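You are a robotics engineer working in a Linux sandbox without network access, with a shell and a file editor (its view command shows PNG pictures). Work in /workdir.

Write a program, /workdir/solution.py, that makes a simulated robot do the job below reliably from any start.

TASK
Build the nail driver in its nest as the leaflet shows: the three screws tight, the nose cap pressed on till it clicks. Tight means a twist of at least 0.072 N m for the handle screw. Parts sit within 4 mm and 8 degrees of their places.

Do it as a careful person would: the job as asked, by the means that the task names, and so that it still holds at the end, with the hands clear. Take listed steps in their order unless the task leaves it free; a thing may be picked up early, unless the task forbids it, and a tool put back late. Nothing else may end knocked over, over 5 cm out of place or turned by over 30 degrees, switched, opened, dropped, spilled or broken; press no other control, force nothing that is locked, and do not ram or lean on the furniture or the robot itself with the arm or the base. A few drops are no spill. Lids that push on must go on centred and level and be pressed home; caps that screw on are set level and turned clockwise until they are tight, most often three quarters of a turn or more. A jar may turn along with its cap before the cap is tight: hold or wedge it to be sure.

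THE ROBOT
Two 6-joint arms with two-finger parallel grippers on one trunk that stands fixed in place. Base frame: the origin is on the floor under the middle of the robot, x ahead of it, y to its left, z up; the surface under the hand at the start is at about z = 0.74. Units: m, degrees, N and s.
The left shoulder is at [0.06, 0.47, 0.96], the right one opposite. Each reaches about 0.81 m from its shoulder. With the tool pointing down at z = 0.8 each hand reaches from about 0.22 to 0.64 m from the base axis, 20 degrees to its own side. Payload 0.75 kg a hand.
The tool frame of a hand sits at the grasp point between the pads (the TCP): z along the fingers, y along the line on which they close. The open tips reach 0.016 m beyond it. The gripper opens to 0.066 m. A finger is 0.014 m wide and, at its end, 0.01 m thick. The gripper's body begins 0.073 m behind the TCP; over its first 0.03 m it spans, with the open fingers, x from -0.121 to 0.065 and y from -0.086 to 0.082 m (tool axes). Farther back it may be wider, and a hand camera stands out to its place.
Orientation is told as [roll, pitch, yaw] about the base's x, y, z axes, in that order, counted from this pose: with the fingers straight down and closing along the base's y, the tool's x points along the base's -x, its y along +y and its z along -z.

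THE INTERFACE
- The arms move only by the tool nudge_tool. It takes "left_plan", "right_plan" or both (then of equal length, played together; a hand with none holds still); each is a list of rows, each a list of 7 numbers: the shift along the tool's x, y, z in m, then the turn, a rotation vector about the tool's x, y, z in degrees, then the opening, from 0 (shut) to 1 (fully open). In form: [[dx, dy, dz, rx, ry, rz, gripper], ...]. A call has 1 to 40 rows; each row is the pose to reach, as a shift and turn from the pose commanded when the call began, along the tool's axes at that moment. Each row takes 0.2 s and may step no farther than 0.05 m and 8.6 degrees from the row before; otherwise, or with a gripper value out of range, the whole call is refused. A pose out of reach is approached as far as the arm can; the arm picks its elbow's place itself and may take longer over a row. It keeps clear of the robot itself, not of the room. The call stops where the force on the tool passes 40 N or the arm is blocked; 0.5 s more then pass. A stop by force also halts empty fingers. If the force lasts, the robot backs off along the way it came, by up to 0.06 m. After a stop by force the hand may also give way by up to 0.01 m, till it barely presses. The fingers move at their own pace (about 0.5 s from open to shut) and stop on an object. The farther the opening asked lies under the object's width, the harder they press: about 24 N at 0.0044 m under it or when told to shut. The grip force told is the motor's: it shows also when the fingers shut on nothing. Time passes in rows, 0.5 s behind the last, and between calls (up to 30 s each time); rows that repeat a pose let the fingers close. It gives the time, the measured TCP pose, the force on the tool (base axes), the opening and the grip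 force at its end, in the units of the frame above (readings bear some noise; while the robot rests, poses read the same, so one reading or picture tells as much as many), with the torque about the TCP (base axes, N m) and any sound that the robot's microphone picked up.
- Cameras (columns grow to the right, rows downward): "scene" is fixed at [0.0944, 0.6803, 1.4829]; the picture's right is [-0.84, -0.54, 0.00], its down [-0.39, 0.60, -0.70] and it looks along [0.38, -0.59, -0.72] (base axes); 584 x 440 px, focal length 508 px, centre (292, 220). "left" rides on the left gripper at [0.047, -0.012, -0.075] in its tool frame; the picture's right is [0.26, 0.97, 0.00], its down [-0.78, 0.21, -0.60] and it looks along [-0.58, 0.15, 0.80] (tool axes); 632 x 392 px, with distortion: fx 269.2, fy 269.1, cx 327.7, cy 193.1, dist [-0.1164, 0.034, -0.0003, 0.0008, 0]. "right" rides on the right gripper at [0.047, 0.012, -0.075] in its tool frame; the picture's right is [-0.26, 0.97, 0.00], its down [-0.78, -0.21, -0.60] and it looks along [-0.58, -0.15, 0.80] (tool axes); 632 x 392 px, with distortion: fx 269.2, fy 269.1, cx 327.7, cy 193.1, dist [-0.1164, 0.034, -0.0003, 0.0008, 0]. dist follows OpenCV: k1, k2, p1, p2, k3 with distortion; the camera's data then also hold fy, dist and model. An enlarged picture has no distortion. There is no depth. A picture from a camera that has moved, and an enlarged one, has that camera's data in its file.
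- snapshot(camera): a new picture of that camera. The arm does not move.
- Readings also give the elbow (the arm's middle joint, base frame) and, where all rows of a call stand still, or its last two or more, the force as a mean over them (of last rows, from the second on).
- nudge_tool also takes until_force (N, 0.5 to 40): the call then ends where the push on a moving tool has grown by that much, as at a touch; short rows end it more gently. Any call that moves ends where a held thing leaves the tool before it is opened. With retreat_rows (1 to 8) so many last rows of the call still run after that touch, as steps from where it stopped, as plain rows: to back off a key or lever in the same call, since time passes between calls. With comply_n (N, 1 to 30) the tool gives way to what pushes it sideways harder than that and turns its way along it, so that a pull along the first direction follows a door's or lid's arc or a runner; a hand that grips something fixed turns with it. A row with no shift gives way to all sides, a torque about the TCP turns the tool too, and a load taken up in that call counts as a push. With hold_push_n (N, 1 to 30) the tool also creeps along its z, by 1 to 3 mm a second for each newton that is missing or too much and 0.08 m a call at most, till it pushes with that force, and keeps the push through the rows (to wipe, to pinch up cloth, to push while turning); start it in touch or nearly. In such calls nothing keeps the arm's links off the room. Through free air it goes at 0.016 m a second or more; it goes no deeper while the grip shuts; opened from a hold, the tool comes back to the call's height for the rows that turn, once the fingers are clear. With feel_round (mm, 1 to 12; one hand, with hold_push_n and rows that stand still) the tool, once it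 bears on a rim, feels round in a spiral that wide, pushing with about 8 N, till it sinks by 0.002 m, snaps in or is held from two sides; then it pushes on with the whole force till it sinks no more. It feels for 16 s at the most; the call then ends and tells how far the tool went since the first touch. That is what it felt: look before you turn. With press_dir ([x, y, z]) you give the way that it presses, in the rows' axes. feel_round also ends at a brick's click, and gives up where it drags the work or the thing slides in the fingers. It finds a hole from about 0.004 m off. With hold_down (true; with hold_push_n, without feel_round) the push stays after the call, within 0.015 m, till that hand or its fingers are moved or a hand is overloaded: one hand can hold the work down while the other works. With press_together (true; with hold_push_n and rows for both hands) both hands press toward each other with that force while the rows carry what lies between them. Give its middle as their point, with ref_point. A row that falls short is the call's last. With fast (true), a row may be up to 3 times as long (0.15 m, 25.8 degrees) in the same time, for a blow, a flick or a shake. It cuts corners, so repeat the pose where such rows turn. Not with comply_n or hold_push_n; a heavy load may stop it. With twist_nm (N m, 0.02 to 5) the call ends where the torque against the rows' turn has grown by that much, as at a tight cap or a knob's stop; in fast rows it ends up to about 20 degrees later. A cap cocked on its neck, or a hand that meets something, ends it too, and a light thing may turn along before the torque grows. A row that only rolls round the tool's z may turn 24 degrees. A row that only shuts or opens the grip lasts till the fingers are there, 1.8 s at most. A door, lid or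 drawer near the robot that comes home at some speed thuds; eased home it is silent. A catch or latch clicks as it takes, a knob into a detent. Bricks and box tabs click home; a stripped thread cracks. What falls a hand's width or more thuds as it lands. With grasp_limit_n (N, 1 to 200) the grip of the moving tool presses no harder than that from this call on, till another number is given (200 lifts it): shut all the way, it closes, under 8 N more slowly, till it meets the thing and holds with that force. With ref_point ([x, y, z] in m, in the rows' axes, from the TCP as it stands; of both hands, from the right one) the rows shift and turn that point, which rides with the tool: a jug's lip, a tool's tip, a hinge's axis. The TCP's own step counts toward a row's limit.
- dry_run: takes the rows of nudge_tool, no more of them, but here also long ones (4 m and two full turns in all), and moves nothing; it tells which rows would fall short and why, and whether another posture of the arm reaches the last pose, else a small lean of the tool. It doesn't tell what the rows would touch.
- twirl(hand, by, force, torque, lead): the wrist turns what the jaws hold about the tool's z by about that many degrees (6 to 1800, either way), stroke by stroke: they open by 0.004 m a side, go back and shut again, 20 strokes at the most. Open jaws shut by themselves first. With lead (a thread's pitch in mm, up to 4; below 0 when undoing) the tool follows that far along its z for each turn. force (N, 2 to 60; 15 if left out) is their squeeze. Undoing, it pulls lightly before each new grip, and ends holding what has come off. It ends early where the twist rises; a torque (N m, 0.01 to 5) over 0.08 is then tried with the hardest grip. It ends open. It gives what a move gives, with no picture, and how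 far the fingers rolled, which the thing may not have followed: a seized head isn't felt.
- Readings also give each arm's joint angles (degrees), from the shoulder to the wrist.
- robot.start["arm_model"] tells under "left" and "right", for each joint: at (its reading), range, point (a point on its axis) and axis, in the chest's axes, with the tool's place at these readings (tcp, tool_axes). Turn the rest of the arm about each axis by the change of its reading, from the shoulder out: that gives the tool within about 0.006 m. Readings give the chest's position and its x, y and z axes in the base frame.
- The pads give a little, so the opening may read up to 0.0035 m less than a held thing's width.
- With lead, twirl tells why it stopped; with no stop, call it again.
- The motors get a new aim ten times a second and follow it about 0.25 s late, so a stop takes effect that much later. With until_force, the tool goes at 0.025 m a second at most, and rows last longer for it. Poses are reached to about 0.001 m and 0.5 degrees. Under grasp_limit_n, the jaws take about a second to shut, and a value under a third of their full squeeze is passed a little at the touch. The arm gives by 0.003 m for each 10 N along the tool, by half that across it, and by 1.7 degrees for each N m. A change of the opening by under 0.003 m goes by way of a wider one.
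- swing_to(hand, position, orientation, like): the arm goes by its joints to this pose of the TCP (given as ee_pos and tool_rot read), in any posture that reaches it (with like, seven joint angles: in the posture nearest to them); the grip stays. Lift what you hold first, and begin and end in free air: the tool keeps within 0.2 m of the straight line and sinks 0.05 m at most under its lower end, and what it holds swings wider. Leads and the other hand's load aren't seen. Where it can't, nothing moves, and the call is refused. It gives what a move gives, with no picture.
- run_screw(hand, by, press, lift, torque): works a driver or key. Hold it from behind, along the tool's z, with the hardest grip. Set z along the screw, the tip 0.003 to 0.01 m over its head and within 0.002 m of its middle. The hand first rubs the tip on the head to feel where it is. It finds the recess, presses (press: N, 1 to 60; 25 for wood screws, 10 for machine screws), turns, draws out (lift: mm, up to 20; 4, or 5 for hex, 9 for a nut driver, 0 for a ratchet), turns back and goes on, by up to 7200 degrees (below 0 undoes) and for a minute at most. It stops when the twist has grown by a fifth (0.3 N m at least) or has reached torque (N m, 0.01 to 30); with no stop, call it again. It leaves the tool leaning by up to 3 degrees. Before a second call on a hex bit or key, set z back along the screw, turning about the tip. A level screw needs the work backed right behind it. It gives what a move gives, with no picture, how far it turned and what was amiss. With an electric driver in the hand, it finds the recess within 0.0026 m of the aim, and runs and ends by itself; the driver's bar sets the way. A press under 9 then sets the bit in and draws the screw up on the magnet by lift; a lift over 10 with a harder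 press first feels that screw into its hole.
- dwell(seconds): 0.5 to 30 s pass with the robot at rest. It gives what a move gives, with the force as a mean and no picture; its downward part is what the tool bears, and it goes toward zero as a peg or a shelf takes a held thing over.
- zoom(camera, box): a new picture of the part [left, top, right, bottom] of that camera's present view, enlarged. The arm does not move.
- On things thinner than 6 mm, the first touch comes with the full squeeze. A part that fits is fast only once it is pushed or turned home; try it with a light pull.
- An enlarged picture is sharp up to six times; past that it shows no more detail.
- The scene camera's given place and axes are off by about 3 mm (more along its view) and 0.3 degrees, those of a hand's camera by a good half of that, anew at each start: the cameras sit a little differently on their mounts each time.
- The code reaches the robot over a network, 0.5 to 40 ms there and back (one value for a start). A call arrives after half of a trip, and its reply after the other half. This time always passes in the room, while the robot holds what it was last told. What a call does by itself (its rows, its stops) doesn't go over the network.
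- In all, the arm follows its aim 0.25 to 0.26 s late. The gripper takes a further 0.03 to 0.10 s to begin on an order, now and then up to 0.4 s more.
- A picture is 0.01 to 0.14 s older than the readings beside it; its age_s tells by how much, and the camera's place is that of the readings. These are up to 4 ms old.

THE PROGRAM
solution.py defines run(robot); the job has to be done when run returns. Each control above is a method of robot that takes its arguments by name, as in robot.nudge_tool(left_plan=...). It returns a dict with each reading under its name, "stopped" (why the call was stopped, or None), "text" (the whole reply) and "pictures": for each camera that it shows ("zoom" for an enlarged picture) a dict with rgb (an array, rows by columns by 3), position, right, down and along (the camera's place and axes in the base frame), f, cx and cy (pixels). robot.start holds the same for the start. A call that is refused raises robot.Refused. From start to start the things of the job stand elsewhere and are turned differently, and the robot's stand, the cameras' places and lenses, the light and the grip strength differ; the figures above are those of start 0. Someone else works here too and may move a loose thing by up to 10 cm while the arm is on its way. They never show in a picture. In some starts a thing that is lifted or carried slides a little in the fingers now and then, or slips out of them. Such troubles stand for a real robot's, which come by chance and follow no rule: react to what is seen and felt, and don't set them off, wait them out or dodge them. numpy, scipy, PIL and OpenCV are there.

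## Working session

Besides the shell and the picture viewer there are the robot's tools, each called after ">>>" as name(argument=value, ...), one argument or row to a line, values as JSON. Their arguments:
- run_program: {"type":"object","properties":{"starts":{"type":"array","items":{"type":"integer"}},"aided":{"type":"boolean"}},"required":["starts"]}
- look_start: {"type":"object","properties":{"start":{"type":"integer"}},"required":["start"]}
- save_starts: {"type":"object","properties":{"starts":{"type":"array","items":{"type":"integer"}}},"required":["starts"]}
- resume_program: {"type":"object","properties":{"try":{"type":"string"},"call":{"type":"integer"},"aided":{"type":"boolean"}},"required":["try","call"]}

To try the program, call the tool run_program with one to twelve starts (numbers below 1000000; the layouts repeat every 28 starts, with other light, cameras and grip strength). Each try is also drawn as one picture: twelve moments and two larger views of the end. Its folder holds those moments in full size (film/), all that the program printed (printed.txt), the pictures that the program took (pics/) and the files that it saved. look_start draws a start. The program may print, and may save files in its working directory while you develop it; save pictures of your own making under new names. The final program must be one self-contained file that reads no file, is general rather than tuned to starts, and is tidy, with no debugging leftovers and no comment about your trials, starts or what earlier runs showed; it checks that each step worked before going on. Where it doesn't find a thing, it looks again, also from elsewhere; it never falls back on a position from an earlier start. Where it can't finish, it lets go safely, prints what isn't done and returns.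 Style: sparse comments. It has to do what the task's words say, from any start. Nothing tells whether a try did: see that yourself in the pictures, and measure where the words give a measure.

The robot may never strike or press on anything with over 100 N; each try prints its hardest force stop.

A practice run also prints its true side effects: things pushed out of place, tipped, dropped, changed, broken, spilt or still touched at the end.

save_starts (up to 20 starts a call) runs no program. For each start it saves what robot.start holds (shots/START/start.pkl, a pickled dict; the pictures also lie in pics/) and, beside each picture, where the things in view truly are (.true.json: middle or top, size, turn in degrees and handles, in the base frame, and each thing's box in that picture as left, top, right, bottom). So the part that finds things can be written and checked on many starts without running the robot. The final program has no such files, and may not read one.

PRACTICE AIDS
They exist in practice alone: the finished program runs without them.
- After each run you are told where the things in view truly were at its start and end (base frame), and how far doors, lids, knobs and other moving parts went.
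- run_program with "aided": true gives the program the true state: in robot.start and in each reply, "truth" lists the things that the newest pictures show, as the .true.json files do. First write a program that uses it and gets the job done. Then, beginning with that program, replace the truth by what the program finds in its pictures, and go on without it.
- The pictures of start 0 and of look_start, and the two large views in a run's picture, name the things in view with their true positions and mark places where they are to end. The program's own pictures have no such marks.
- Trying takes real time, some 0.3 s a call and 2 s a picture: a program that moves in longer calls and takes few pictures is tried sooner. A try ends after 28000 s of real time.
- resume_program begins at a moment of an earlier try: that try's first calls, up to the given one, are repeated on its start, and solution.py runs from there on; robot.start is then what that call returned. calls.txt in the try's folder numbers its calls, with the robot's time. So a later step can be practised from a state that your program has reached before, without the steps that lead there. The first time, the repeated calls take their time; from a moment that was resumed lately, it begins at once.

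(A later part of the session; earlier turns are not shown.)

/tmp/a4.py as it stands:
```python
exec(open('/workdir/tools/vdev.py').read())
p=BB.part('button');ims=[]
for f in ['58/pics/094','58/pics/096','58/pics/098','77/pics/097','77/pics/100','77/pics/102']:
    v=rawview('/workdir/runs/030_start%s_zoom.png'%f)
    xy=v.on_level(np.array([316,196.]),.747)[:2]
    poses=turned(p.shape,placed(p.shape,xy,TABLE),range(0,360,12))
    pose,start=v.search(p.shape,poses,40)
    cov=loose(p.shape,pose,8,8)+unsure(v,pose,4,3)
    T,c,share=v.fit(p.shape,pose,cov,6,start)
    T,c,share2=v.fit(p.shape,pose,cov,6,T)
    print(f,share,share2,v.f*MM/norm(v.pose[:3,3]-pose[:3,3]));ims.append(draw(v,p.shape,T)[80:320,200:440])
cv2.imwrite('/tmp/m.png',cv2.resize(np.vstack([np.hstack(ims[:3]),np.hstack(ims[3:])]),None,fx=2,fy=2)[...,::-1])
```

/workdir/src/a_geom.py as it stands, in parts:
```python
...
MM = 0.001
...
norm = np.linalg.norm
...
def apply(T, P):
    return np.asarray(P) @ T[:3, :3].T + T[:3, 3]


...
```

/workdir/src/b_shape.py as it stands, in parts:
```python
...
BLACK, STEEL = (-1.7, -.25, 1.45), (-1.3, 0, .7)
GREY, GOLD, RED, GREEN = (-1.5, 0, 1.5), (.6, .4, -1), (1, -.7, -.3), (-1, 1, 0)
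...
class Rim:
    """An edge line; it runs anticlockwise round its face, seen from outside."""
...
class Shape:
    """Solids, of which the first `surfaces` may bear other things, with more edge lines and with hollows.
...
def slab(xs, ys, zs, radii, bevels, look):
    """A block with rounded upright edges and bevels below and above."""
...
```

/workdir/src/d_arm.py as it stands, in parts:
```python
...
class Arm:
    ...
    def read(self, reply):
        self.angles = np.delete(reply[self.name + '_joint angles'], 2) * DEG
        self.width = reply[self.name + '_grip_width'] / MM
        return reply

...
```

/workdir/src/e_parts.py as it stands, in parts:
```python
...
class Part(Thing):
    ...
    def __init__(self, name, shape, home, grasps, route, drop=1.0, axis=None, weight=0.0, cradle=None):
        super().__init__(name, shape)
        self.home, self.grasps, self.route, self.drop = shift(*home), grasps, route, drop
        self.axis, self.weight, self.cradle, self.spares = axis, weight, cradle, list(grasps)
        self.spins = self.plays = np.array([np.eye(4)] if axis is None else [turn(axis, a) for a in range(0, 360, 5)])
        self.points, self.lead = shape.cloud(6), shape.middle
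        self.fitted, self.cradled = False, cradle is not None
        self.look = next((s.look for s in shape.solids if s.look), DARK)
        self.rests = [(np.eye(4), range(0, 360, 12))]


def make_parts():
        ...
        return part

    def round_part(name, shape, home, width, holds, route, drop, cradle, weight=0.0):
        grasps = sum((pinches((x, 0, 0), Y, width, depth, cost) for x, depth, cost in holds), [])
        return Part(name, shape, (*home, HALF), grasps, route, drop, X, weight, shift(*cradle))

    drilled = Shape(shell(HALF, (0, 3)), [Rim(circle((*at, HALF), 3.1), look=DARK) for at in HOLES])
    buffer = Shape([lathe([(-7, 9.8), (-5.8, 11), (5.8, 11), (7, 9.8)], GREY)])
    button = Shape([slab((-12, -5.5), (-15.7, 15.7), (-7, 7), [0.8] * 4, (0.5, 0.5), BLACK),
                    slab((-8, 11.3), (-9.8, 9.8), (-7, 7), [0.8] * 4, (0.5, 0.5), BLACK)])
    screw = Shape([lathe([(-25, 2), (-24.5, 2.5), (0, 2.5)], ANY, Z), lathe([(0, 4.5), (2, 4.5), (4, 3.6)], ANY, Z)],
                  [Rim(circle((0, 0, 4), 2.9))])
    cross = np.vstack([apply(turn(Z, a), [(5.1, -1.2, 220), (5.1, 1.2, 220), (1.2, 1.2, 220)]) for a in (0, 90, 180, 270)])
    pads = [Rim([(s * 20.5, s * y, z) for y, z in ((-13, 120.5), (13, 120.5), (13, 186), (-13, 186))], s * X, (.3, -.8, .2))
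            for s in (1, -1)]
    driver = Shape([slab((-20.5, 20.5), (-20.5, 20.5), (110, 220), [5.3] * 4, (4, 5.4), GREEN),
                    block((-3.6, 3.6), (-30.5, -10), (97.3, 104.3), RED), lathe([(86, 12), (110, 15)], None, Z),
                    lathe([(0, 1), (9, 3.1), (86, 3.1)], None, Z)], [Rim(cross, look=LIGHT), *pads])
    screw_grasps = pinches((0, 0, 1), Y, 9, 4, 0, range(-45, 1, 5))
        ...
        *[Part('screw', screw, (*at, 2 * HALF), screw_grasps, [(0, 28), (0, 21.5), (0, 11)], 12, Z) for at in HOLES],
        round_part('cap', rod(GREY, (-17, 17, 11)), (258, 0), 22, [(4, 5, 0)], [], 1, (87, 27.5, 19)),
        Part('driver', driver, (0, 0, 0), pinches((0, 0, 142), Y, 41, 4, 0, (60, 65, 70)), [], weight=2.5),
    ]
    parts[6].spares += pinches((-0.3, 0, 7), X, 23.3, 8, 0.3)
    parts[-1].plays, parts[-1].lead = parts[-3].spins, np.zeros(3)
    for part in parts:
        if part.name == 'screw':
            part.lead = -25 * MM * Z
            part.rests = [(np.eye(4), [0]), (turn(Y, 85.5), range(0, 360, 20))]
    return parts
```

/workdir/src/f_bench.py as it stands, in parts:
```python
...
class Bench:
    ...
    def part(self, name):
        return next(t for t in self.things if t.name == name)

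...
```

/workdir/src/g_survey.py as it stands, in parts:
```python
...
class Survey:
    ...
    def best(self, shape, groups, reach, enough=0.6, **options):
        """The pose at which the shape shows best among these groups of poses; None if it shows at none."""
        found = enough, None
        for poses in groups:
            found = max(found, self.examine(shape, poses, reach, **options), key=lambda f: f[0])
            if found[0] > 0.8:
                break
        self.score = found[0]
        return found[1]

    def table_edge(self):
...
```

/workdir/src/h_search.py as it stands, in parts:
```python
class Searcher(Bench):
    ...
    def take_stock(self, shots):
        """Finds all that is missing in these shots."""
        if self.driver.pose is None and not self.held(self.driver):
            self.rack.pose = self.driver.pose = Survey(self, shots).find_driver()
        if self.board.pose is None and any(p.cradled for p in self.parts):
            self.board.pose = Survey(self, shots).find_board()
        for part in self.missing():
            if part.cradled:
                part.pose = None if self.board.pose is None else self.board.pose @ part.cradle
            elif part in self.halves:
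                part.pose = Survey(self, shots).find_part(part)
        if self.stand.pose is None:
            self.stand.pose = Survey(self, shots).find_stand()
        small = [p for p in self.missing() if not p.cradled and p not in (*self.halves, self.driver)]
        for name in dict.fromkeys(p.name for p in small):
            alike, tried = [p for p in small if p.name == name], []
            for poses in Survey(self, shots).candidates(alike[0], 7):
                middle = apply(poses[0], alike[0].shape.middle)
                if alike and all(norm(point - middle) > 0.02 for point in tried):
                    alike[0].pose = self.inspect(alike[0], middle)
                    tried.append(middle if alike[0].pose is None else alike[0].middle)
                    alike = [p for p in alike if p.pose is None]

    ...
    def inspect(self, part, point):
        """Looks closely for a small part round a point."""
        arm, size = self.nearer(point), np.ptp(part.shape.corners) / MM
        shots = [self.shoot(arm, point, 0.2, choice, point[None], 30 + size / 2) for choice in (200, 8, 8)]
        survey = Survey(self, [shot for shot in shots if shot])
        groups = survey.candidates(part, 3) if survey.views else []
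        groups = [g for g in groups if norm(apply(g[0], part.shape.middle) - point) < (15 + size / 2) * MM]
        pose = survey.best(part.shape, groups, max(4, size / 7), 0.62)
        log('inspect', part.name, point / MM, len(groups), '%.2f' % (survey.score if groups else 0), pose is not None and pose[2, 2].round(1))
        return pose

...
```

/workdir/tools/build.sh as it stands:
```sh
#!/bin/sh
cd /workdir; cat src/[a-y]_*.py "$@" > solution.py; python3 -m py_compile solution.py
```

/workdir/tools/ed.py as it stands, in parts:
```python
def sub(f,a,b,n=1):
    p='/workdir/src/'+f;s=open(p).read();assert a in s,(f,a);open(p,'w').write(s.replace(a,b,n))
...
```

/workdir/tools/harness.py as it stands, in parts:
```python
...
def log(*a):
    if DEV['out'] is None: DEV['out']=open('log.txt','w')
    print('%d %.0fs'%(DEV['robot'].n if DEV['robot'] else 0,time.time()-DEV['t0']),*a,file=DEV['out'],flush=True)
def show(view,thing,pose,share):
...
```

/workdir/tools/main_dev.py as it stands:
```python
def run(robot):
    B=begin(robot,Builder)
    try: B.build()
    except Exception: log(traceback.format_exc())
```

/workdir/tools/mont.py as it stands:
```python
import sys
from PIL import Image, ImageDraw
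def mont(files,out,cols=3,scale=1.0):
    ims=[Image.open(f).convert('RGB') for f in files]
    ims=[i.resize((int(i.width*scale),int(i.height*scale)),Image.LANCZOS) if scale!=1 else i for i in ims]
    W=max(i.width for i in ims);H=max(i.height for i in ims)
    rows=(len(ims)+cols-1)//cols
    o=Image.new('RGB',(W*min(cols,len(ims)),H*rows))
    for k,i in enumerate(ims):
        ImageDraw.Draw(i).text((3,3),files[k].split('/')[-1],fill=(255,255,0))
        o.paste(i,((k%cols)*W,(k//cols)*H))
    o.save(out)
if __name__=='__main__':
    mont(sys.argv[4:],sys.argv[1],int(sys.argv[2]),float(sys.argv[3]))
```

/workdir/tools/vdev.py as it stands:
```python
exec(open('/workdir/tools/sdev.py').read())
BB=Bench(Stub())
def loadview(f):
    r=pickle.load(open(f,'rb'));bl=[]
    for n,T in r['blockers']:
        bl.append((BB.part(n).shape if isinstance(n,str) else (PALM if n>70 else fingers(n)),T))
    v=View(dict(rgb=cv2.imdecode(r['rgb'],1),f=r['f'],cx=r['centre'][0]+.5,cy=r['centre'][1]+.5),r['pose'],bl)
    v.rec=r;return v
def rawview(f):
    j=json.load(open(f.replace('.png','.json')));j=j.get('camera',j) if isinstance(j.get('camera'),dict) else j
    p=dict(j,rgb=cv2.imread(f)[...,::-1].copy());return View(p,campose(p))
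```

View /tmp/m.png

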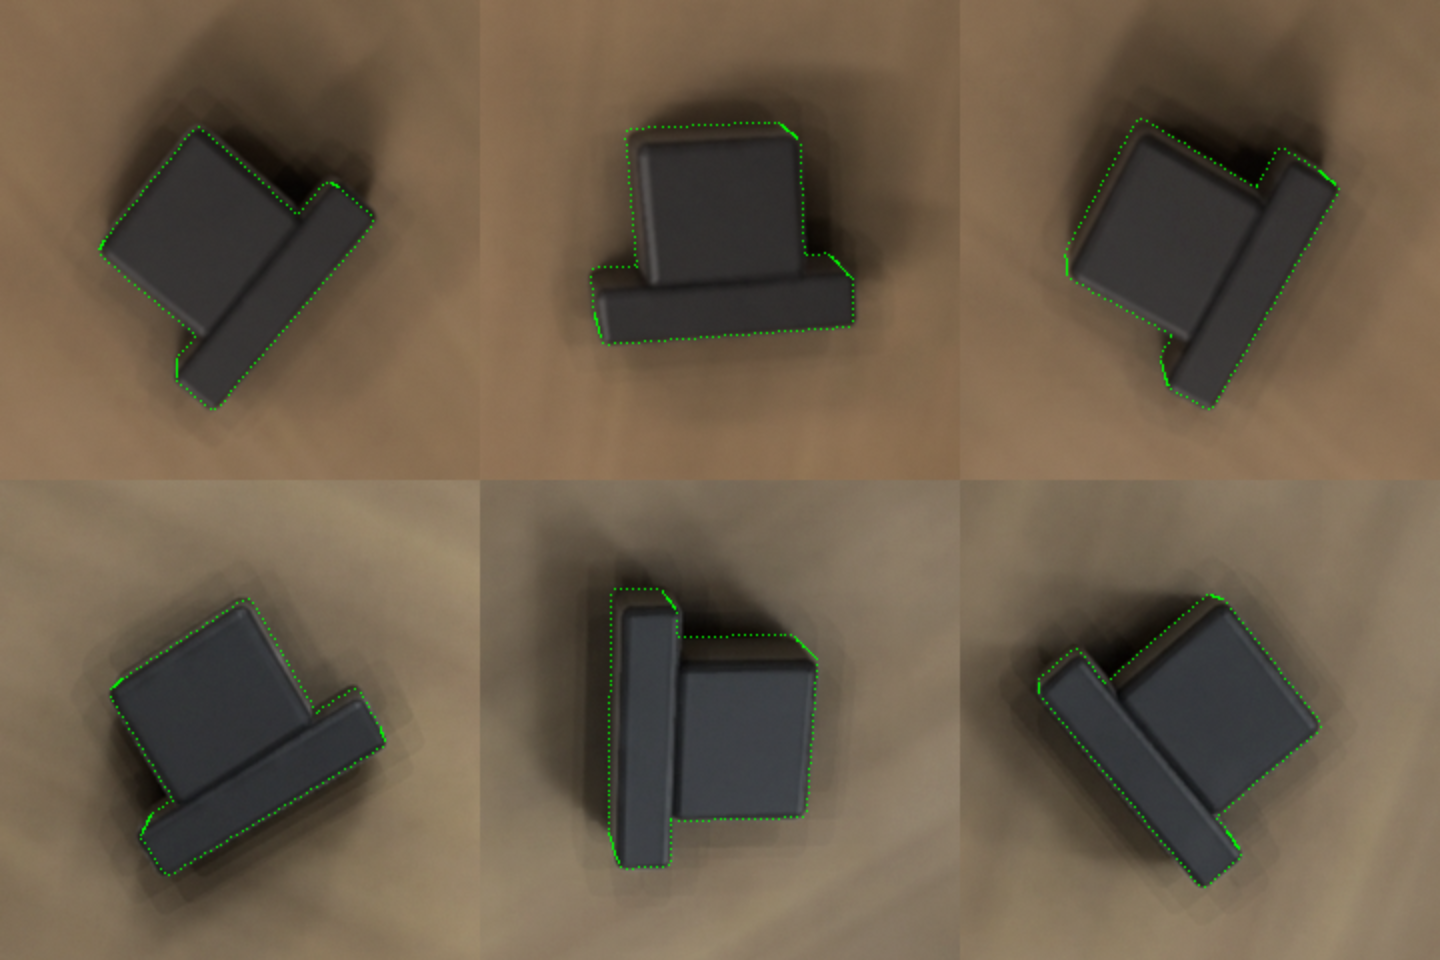

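```bash
cd /workdir; cat > /tmp/p4.py <<'EOF'
exec(open('/workdir/tools/ed.py').read())
sub('h_search.py',"""                middle = apply(poses[0], alike[0].shape.middle)
                if alike and all(norm(point - middle) > 0.02 for point in tried):
""","""                if not alike:
                    break
                middle = apply(poses[0], alike[0].shape.middle)
                if all(norm(point - middle) > 0.02 for point in tried):
""")
sub('h_search.py',"max(4, size / 7), 0.62)","max(4, size / 7), part.shows)\n        for v in survey.views if groups else (): show(v, part, survey.debug[1] if survey.debug[1] is not None else groups[0][0], survey.score)")
sub('g_survey.py',"""        found = enough, None
""","""        found = 0, None
""")
sub('g_survey.py',"""        self.score = found[0]
        return found[1]
""","""        self.score, self.debug = found[0], found
        return found[1] if found[0] > enough else None
""")
sub('e_parts.py',"(0.5, 0.5), BLACK)])\n    screw =","""(0.5, 0.5), BLACK)],
                   [Rim([(x, s * y, s * 7) for x, y in tee + [(x, -y) for x, y in tee[::-1]]], s * Z, BLACK) for s in (1, -1)])
    screw =""")
sub('e_parts.py',"    button = Shape([slab(","    tee = [(10.9, 9.4), (-5.9, 9.4), (-5.9, 15.3), (-11.6, 15.3)]\n    button = Shape([slab(")
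sub('e_parts.py',"        self.rests = [(np.eye(4), range(0, 360, 12))]","        self.rests, self.shows = [(np.eye(4), range(0, 360, 12))], 0.55")
sub('e_parts.py',"            part.lead = -25 * MM * Z\n","            part.lead, part.shows = -25 * MM * Z, 0.6\n")
EOF
python3 /tmp/p4.py; python3 /tmp/a4.py; tools/build.sh tools/harness.py tools/main_dev.py
```

```text
58/pics/094 0.6243368294517522 0.6223261537224308 3.863585445618862
58/pics/096 0.6766758170847655 0.6707427073735613 3.915526647302641
58/pics/098 0.6125094955741195 0.6351768768056328 3.9464335459429174
77/pics/097 0.6817487219749899 0.6853202264933645 3.947193513824585
77/pics/100 0.6188212142083952 0.6174826686421588 3.9305881050948086
77/pics/102 0.7480126643313626 0.7109477604902703 3.9835374332404765
```

```bash
cd /workdir; sed -i 's/tee = \[(10.9, 9.4), (-5.9, 9.4), (-5.9, 15.3), (-11.6, 15.3)\]/tee = [(11.1, 9.6), (-5.7, 9.6), (-5.7, 15.5), (-11.8, 15.5)]/' src/e_parts.py; python3 /tmp/a4.py; tools/build.sh tools/harness.py tools/main_dev.py
```

```text
58/pics/094 0.7561136870214558 0.757372639685644 3.863585445618862
58/pics/096 0.7125597001133843 0.7039802444063579 3.915526647302641
58/pics/098 0.6907700668211547 0.6823832353181937 3.9464335459429174
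77/pics/097 0.708351728088344 0.7470593578331665 3.947193513824585
77/pics/100 0.675549862752391 0.6720220977309583 3.9305881050948086
77/pics/102 0.7562887967555378 0.748080114406813 3.9835374332404765
```

>>> run_program(
  starts=[58,77,66],
  aided=true,
)

```text
start 58: the program ran to its end; ended at 1236 s after 749 calls; force stops 0; side effects: none; picture: runs/031_start58/film.png
truly, at the start (base frame, m): pegged handle half middle [0.342, 0.15, 0.751], turned -94.0 degrees; collared nail tube middle [0.541, -0.202, 0.762], turned -17.0 degrees; brass ram middle [0.497, -0.145, 0.757], turned -17.0 degrees; ram spring middle [0.475, -0.216, 0.757], turned -17.0 degrees; nylon buffer middle [0.458, -0.269, 0.759], turned -17.0 degrees; release button middle [0.547, 0.256, 0.747], turned 104.0 degrees; button spring middle [0.445, -0.312, 0.752], turned -17.0 degrees; drilled handle half middle [0.508, 0.093, 0.749], turned -105.0 degrees; handle screw middle [0.334, -0.094, 0.76], turned -95.0 degrees; handle screw middle [0.303, -0.22, 0.754], turned 97.0 degrees; handle screw middle [0.353, -0.034, 0.76], turned 18.0 degrees; chrome nose cap middle [0.505, -0.321, 0.759], turned -17.0 degrees; electric cross screwdriver middle [0.397, -0.429, 0.899], turned -100.0 degrees; cross screwdriver middle [0.485, -0.445, 0.837], turned -100.0 degrees; way bar (green end pushed in: it drives in; red: o middle [0.392, -0.428, 0.848], slid to 0.005 (shut -0.005, open 0.005); screwdriver block middle [0.442, -0.437, 0.775], turned -100.0 degrees
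truly, at the end (base frame, m): pegged handle half middle [0.37, -0.06, 0.757], turned -90.0 degrees; collared nail tube middle [0.412, -0.177, 0.763], turned -1.0 degrees; nylon buffer middle [0.412, -0.01, 0.762], turned -1.0 degrees; release button middle [0.373, -0.026, 0.763], turned -90.0 degrees; button spring middle [0.372, -0.006, 0.763], turned 0.0 degrees; drilled handle half middle [0.37, -0.06, 0.772], turned -90.0 degrees; handle screw middle [0.318, -0.01, 0.774], turned -177.0 degrees; handle screw middle [0.384, -0.117, 0.774], turned 140.0 degrees; handle screw middle [0.406, 0.006, 0.774], turned -8.0 degrees; chrome nose cap middle [0.503, -0.321, 0.759], turned -17.0 degrees; works board middle [0.502, -0.229, 0.749], turned -107.0 degrees; rusty striker middle [0.392, 0.53, 0.792], turned -90.0 degrees; screw stand middle [0.312, -0.335, 0.751], turned -90.0 degrees; striker stand middle [0.392, 0.53, 0.76], turned -90.0 degrees; way bar (green end pushed in: it drives in; red: o middle [0.392, -0.428, 0.848], slid to 0.005 (shut -0.005, open 0.005); electric cross screwdriver middle [0.397, -0.429, 0.899], turned -100.0 degrees
truly, parts that move: way bar (green end pushed in: it drives in; red: o slides from -5 (shut) to 5 (open) mm: 5 at the start, 5 to 5 on the way, 5 at the end; electric cross screwdriver shaft turns from 0 (shut) to 360 (open) degrees: -0 at the start, -0 to -0 on the way, -0 at the end

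start 77: the program ran to its end; ended at 958 s after 419 calls; force stops 0; side effects: none; picture: runs/031_start77/film.png
truly, at the start (base frame, m): pegged handle half middle [0.531, 0.186, 0.751], turned -89.0 degrees; collared nail tube middle [0.626, -0.074, 0.762], turned -5.0 degrees; brass ram middle [0.571, -0.028, 0.757], turned -5.0 degrees; ram spring middle [0.565, -0.102, 0.757], turned -5.0 degrees; nylon buffer middle [0.56, -0.157, 0.759], turned -5.0 degrees; release button middle [0.469, -0.173, 0.747], turned -123.0 degrees; button spring middle [0.556, -0.202, 0.752], turned -5.0 degrees; drilled handle half middle [0.632, 0.379, 0.749], turned 157.0 degrees; handle screw middle [0.517, -0.023, 0.743], turned 88.0 degrees; handle screw middle [0.314, 0.04, 0.754], turned 116.0 degrees; handle screw middle [0.336, -0.069, 0.754], turned 135.0 degrees; chrome nose cap middle [0.616, -0.198, 0.759], turned -5.0 degrees; electric cross screwdriver middle [0.458, -0.291, 0.899], turned -94.0 degrees; way bar (green end pushed in: it drives in; red: o middle [0.454, -0.291, 0.848], slid to 0.005 (shut -0.005, open 0.005); cross screwdriver middle [0.548, -0.297, 0.837], turned -94.0 degrees; electric cross screwdriver shaft middle [0.459, -0.291, 0.795], turned to -0.0 degrees (shut 0.0, open 360.0)
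truly, at the end (base frame, m): pegged handle half middle [0.419, 0.09, 0.757], turned -90.0 degrees; collared nail tube middle [0.462, -0.027, 0.763], turned -179.0 degrees; brass ram middle [0.576, -0.026, 0.757], turned -5.0 degrees; nylon buffer middle [0.364, 0.027, 0.757], turned 31.0 degrees; release button middle [0.469, -0.173, 0.747], turned -123.0 degrees; button spring middle [0.559, -0.199, 0.752], turned -5.0 degrees; drilled handle half middle [0.632, 0.379, 0.749], turned 157.0 degrees; handle screw middle [0.517, -0.023, 0.743], turned 88.0 degrees; handle screw middle [0.336, -0.069, 0.754], turned 135.0 degrees; chrome nose cap middle [0.62, -0.196, 0.759], turned -5.0 degrees; works board middle [0.599, -0.107, 0.749], turned -95.0 degrees; screw stand middle [0.362, -0.185, 0.751], turned -90.0 degrees; electric cross screwdriver middle [0.458, -0.291, 0.899], turned -94.0 degrees; pillar spacer middle [0.372, -0.48, 0.755], turned -90.0 degrees; pillar spacer middle [0.372, -0.545, 0.755], turned -90.0 degrees; way bar (green end pushed in: it drives in; red: o middle [0.454, -0.291, 0.848], slid to 0.005 (shut -0.005, open 0.005)
truly, parts that move: way bar (green end pushed in: it drives in; red: o slides from -5 (shut) to 5 (open) mm: 5 at the start, 5 to 5 on the way, 5 at the end; electric cross screwdriver shaft turns from 0 (shut) to 360 (open) degrees: -0 at the start, -0 to -0 on the way, -0 at the end

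start 66: the program ran to its end; ended at 1765 s after 778 calls; force stops 0; side effects: none; picture: runs/031_start66/film.png
truly, at the start (base frame, m): pegged handle half middle [0.343, 0.246, 0.751], turned 91.0 degrees; collared nail tube middle [0.561, -0.105, 0.762], turned 11.0 degrees; brass ram middle [0.496, -0.075, 0.757], turned 11.0 degrees; ram spring middle [0.509, -0.148, 0.757], turned 11.0 degrees; nylon buffer middle [0.519, -0.203, 0.759], turned 11.0 degrees; release button middle [0.4, -0.22, 0.747], turned -89.0 degrees; button spring middle [0.527, -0.247, 0.752], turned 11.0 degrees; drilled handle half middle [0.519, 0.258, 0.749], turned 151.0 degrees; handle screw middle [0.395, -0.018, 0.76], turned 47.0 degrees; handle screw middle [0.38, -0.104, 0.76], turned 155.0 degrees; handle screw middle [0.373, -0.073, 0.76], turned -55.0 degrees; chrome nose cap middle [0.585, -0.227, 0.759], turned 11.0 degrees; electric cross screwdriver middle [0.429, -0.356, 0.899], turned -92.0 degrees; way bar (green end pushed in: it drives in; red: o middle [0.424, -0.355, 0.848], slid to 0.005 (shut -0.005, open 0.005); cross screwdriver middle [0.519, -0.359, 0.837], turned -92.0 degrees; screw stand middle [0.312, -0.285, 0.751], turned -90.0 degrees
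truly, at the end (base frame, m): pegged handle half middle [0.343, 0.246, 0.751], turned 91.0 degrees; collared nail tube middle [0.561, -0.105, 0.762], turned 11.0 degrees; brass ram middle [0.496, -0.075, 0.757], turned 11.0 degrees; ram spring middle [0.509, -0.148, 0.757], turned 11.0 degrees; nylon buffer middle [0.519, -0.203, 0.759], turned 11.0 degrees; release button middle [0.4, -0.22, 0.747], turned -89.0 degrees; drilled handle half middle [0.519, 0.258, 0.749], turned 151.0 degrees; handle screw middle [0.387, 0.115, 0.743], turned -154.0 degrees; handle screw middle [0.401, -0.018, 0.749], turned 138.0 degrees; handle screw middle [0.334, -0.091, 0.76], turned 44.0 degrees; chrome nose cap middle [0.585, -0.227, 0.759], turned 11.0 degrees; works board middle [0.541, -0.147, 0.749], turned -79.0 degrees; electric cross screwdriver middle [0.429, -0.356, 0.899], turned -92.0 degrees; way bar (green end pushed in: it drives in; red: o middle [0.424, -0.355, 0.848], slid to 0.005 (shut -0.005, open 0.005); screw stand middle [0.312, -0.285, 0.751], turned -90.0 degrees; cross screwdriver middle [0.519, -0.359, 0.837], turned -92.0 degrees
truly, parts that move: way bar (green end pushed in: it drives in; red: o slides from -5 (shut) to 5 (open) mm: 5 at the start, 5 to 5 on the way, 5 at the end; electric cross screwdriver shaft turns from 0 (shut) to 360 (open) degrees: -0 at the start, -0 to -0 on the way, -0 at the end
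```

```bash
cd /workdir; cat > tools/brief.sh <<'EOF'
#!/bin/sh
# brief log of a run folder
grep -v '\^\^\|~~~\|^[0-9]* [0-9]*s \(align\|step\|over\|fingers\|lifted\|sight\|CHECK\)' $1/log.txt | cut -c1-${2:-150}
EOF
chmod +x tools/brief.sh; tools/brief.sh runs/031_start66 | head -70
```

```text
79 149s inspect button [ 398. -218.  747.] 1 0.70 1.0
85 159s inspect screw [370.  -72.  759.6] 2 0.73 1.0
91 166s inspect screw [392.  -16.  759.6] 2 0.71 1.0
97 173s inspect screw [ 376.  -102.   759.6] 4 0.71 1.0
97 173s FOUND []
97 174s ASIDE screw 0.2 ('right', array([155.25, -76.94,  14.5 ]))
102 181s pick miss [-0.13  0.23 -0.82] width 7.6
112 193s set down [0.77] [ 0.11  0.   -0.06 -0.17  0.25  0.  ]
113 194s set down [ 0.05 -0.37 -0.06]
115 196s TRUTH [([0.395, -0.018, 0.76], 0, 47.0), ([0.38, -0.104, 0.76], 0, 155.0), ([0.334, -0.091, 0.767], 2, 44.0)]
121 203s inspect screw [332.12 -89.17 760.5 ] 2 0.77 1.0
121 203s ASIDE screw 0.6 ('left', array([-43.25, -21.9 ,   8.5 ]))
128 211s pick miss [ 0.81  0.16 -0.18] width 7.8
138 224s set down [0.72] [-0.23  0.   -0.1  -0.07 -3.19 -0.  ]
139 225s set down [-1.52  0.23 -3.19]
141 227s TRUTH [([0.392, 0.106, 0.762], 14, -151.0), ([0.38, -0.104, 0.76], 0, 155.0), ([0.334, -0.091, 0.76], 0, 44.0)]
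147 234s inspect screw [389.13 108.69 754.5 ] 3 0.57 False
147 234s FIND screw [389.13 108.69 754.5 ]
163 248s inspect screw [380.  126.  754.5] 3 0.46 False
169 256s inspect screw [332.   70.  759.6] 2 0.41 False
175 264s inspect screw [390.  -10.  759.6] 2 0.31 False
182 272s inspect screw [342.   -82.   748.73] 0 0.00 False
189 281s inspect screw [332.   30.  759.6] 2 0.33 False
196 290s inspect screw [416.   78.  759.6] 2 0.40 False
204 301s inspect screw [386.   -98.   748.73] 2 0.39 False
254 361s inspect screw [382.   126.   743.63] 3 0.43 False
261 376s inspect screw [ 678.  -158.   754.5] 2 0.28 False
263 379s inspect screw [ 854.  -148.   754.5] 0 0.00 False
270 392s inspect screw [398.   98.  754.5] 2 0.41 False
277 404s inspect screw [402.  -88.  759.6] 4 0.93 1.0
277 405s ASIDE screw 0.7 ('right', array([124.55, -96.27,  14.5 ]))
279 409s LOST screw [([0.387, 0.115, 0.743], 84, -154.0), ([0.401, -0.018, 0.749], 84, 138.0), ([0.334, -0.091, 0.76], 0, 44.0)]
279 409s FIND screw [ 376.65 -102.6   759.6 ]
296 433s inspect screw [398.   -20.   748.73] 3 0.39 False
304 447s inspect screw [380.   122.   743.63] 2 0.47 False
312 462s inspect screw [ 682.   -158.    743.63] 3 0.32 False
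319 474s inspect screw [386.   96.  754.5] 1 0.39 False
326 484s inspect screw [ 430.  -132.   759.6] 2 0.34 False
332 494s inspect screw [342.  -86.  759.6] 1 0.30 False
339 507s inspect screw [322.   42.  759.6] 4 0.49 False
347 522s inspect screw [432.   -86.   748.73] 2 0.46 False
396 587s inspect screw [380.   126.   743.63] 3 0.47 False
403 601s inspect screw [404.   -12.   748.73] 2 0.43 False
413 619s inspect screw [ 678.  -156.   754.5] 2 0.58 False
417 626s inspect screw [ 852.  -148.   754.5] 0 0.00 False
425 643s inspect screw [ 830.   -174.    743.63] 0 0.00 False
431 654s inspect screw [404.  -88.  759.6] 3 0.51 False
437 661s inspect screw [ 430.   -126.    748.73] 1 0.45 False
444 675s inspect screw [330.    68.   748.73] 2 0.41 False
493 739s inspect screw [380.   126.   743.63] 2 0.47 False
499 750s inspect screw [400.   -16.   748.73] 3 0.58 False
506 767s inspect screw [ 732.  -154.   754.5] 1 0.15 False
512 779s inspect screw [ 682.   -158.    743.63] 2 0.31 False
520 795s inspect screw [328.    26.   748.73] 2 0.42 False
526 806s inspect screw [392.  108.  754.5] 3 0.61 0.1
526 807s ASIDE screw 0.4 ('right', array([ 85.43, -69.59,  14.5 ]))
529 814s LOST screw [([0.387, 0.115, 0.743], 84, -154.0), ([0.401, -0.018, 0.749], 84, 138.0), ([0.334, -0.091, 0.76], 0, 44.0)]
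529 814s FIND screw [ 377.18 -103.06  759.6 ]
545 835s inspect screw [398.   -18.   748.73] 3 0.54 False
552 846s inspect screw [400.  -84.  759.6] 2 0.69 1.0
552 846s ASIDE screw 0.7 ('right', array([240.57, -75.58,   8.5 ]))
554 850s LOST screw [([0.387, 0.115, 0.743], 84, -154.0), ([0.401, -0.018, 0.749], 84, 138.0), ([0.334, -0.091, 0.76], 0, 44.0)]
554 850s FIND screw [396.84 -88.82 759.6 ]
570 867s inspect screw [396.   -22.   748.73] 3 0.50 False
576 875s inspect screw [430.  -86.  759.6] 3 0.58 False
582 882s inspect screw [ 430.  -120.   759.6] 1 0.42 False
588 890s inspect screw [402.  -84.  759.6] 3 0.54 False
594 899s inspect screw [332.   20.  759.6] 2 0.48 False
602 915s inspect screw [332.   64.  759.6] 2 0.46 False
609 925s inspect screw [340.   -84.   748.73] 0 0.00 False
```

```bash
cd /workdir; grep -A400 'CHECKPOINT tube' runs/031_start77/log.txt | grep -v '\^\^\|~~~' | cut -c1-170 | head -80
```

```text
130 222s CHECKPOINT tube
130 223s PLAN tube ('right', 2.46, 6, 0.0, array([ 0.3 ,  0.5 , -0.81]), array([ 0.34,  0.  , -0.94]))
133 230s sight tube 0.79 [-0.09 -0.51 -0.02  0.09 -0.07  0.48]
140 239s pick miss [-2.   -0.2  -3.13] width 15.8
142 241s lifted [0.72] [ 0.05  0.48  2.68 -0.06 -3.36  0.32]
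146 251s over left [0.68 0.54] [ 0.06 -0.17  2.16  0.1   0.73  0.01]
153 258s align [-0.46  0.06  0.35] [0.65 0.61] [ 0.16  0.06  0.14  0.15  0.12 -0.07]
156 261s step [ 0.55 -0.28  0.25] high -0.5 -0.0 [0.52 0.57] [-0.2  -0.17 -0.18 -0.05  0.2   0.27]
160 264s check tube 0.69 [-0.01  0.53 -0.39 -0.22  1.84 -0.14]
161 265s check tube 0.46 [-0.48  0.5  -0.59 -0.35  0.24 -0.04]
162 268s TRUTH [([0.462, -0.027, 0.763], 90, -179.0)]
162 268s CHECKPOINT buffer
162 268s PLAN buffer None
162 269s ASIDE buffer 1.1 ('right', array([137.19, -97.46,  11.  ]))
164 273s sight buffer 0.88 [-2.69  2.86 -0.53  0.16 -0.07 -0.31]
170 277s pick miss [-0.72  0.63  0.7 ] width 20.1
172 279s lifted [0.66] [-0.62  0.11  0.23  0.06  2.63  0.13]
179 287s set down [0.01] [ 0. -0.  0.  0. -0.  0.]
180 288s set down [-0.21  0.11  0.89]
182 290s TRUTH [([0.364, 0.027, 0.763], 93, 59.0)]
189 300s inspect buffer [368.15  28.09 757.  ] 0 0.00 False
189 300s FIND buffer [368.15  28.09 757.  ]
206 318s inspect buffer [434.  -20.  756.1] 1 0.15 False
212 325s inspect buffer [484.   -6.  756.1] 1 0.29 False
218 332s inspect buffer [362.  118.  756.1] 0 0.00 False
224 339s inspect buffer [434.  118.  756.1] 0 0.00 False
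231 353s inspect buffer [364.  162.  756.1] 1 0.15 False
237 365s inspect buffer [430.   80.  756.1] 0 0.00 False
243 373s inspect buffer [396.  164.  756.1] 0 0.00 False
296 452s inspect buffer [436.  -22.  756.1] 1 0.32 False
303 463s inspect buffer [362.  116.  756.1] 0 0.00 False
309 474s inspect buffer [482.   -6.  756.1] 1 0.20 False
316 485s inspect buffer [434.  116.  756.1] 0 0.00 False
322 492s inspect buffer [490.  172.  756.1] 1 0.43 False
328 500s inspect buffer [430.   80.  756.1] 0 0.00 False
334 506s inspect buffer [362.  164.  756.1] 1 0.20 False
381 560s inspect buffer [436.  -20.  756.1] 1 0.17 False
387 570s inspect buffer [482.   -6.  756.1] 1 0.09 False
394 583s inspect buffer [490.  172.  756.1] 1 0.38 False
400 592s inspect buffer [362.  116.  756.1] 0 0.00 False
406 599s inspect buffer [430.   80.  756.1] 1 0.21 False
412 607s inspect buffer [362.  164.  756.1] 1 0.20 False
419 616s inspect buffer [432.  116.  756.1] 0 0.00 False
419 616s Traceback (most recent call last):
  File "solution.py", line 1750, in run
    try: B.build()
  File "solution.py", line 1688, in build
    self.persist(part, lambda: self.fit(part))
  File "solution.py", line 1640, in persist
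    if step():
  File "solution.py", line 1688, in <lambda>
    self.persist(part, lambda: self.fit(part))
  File "solution.py", line 1667, in fit
    self.put_aside(part, goal)
  File "solution.py", line 1632, in put_aside
    self.find(part, near)
  File "solution.py", line 1359, in find
    raise Failed('the %s was not found' % part.name)
<run_path>.Failed: the buffer was not found
```

```bash
cd /workdir/runs/031_start66; python3 ../../tools/mont.py /tmp/m.png 3 0.75 v0147*.png v0296*.png v0403*.png v0396*.png
```

```text
(no output)
```

View /tmp/m.png

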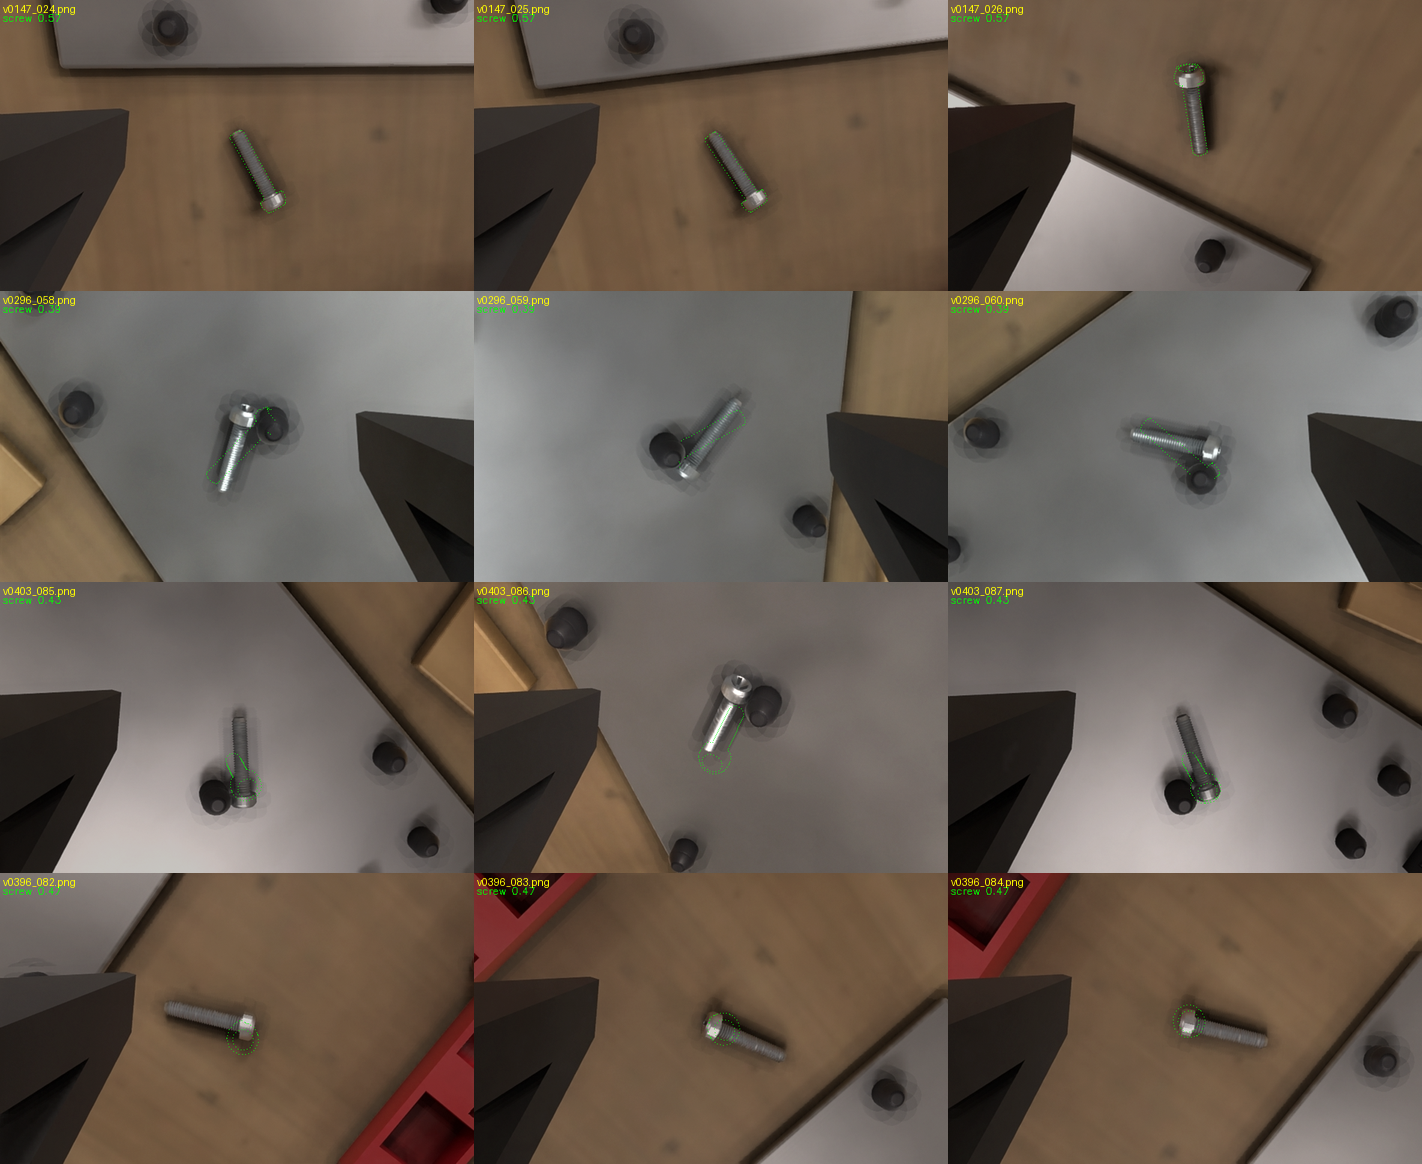

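```bash
cd /workdir; cat > /tmp/a5.py <<'EOF'
exec(open('/workdir/tools/vdev.py').read())
fs=['66/v0147_024','66/v0147_026','66/v0296_058','66/v0296_059','66/v0403_085','66/v0396_083']+[f.split('start')[1][:-4] for f in sorted(glob.glob('runs/031_start77/v00[89]*.pkl'))[-1:]]+[f.split('start')[1][:-4] for f in sorted(glob.glob('runs/031_start66/v0085*.pkl'))[-1:]]
ims=[]
for f in fs:
    v=loadview('runs/031_start%s.pkl'%f)
    L=np.log(v.soft);s=v.f*MM/.2
    small=cv2.resize(v.rgb,None,fx=.25,fy=.25,interpolation=cv2.INTER_AREA)
    bg=cv2.resize(cv2.medianBlur(small,2*int(s*3)+1),v.rgb.shape[1::-1]).astype(np.float32)+10
    odd=np.log(v.soft/bg)
    g=np.array([cv2.Sobel(cv2.GaussianBlur(L,(0,0),1),-1,*d,ksize=1) for d in ((1,0),(0,1))]);g=np.sqrt((g**2).sum(axis=(0,3)))
    c=lambda a:a[110:300,221:411]
    gray=lambda a:np.uint8(np.clip(a,0,1)*255)[...,None].repeat(3,2)
    ims.append(np.vstack([c(np.uint8(np.clip(v.rgb*1.6,0,255))),c(gray(norm(odd,axis=2)*1.2)),c(gray(odd@np.float32(GREY)*1.5+.2)),c(gray(g*3))]))
cv2.imwrite('/tmp/m.png',np.hstack(ims)[...,::-1])
EOF
python3 /tmp/a5.py
```

```text
(no output)
```

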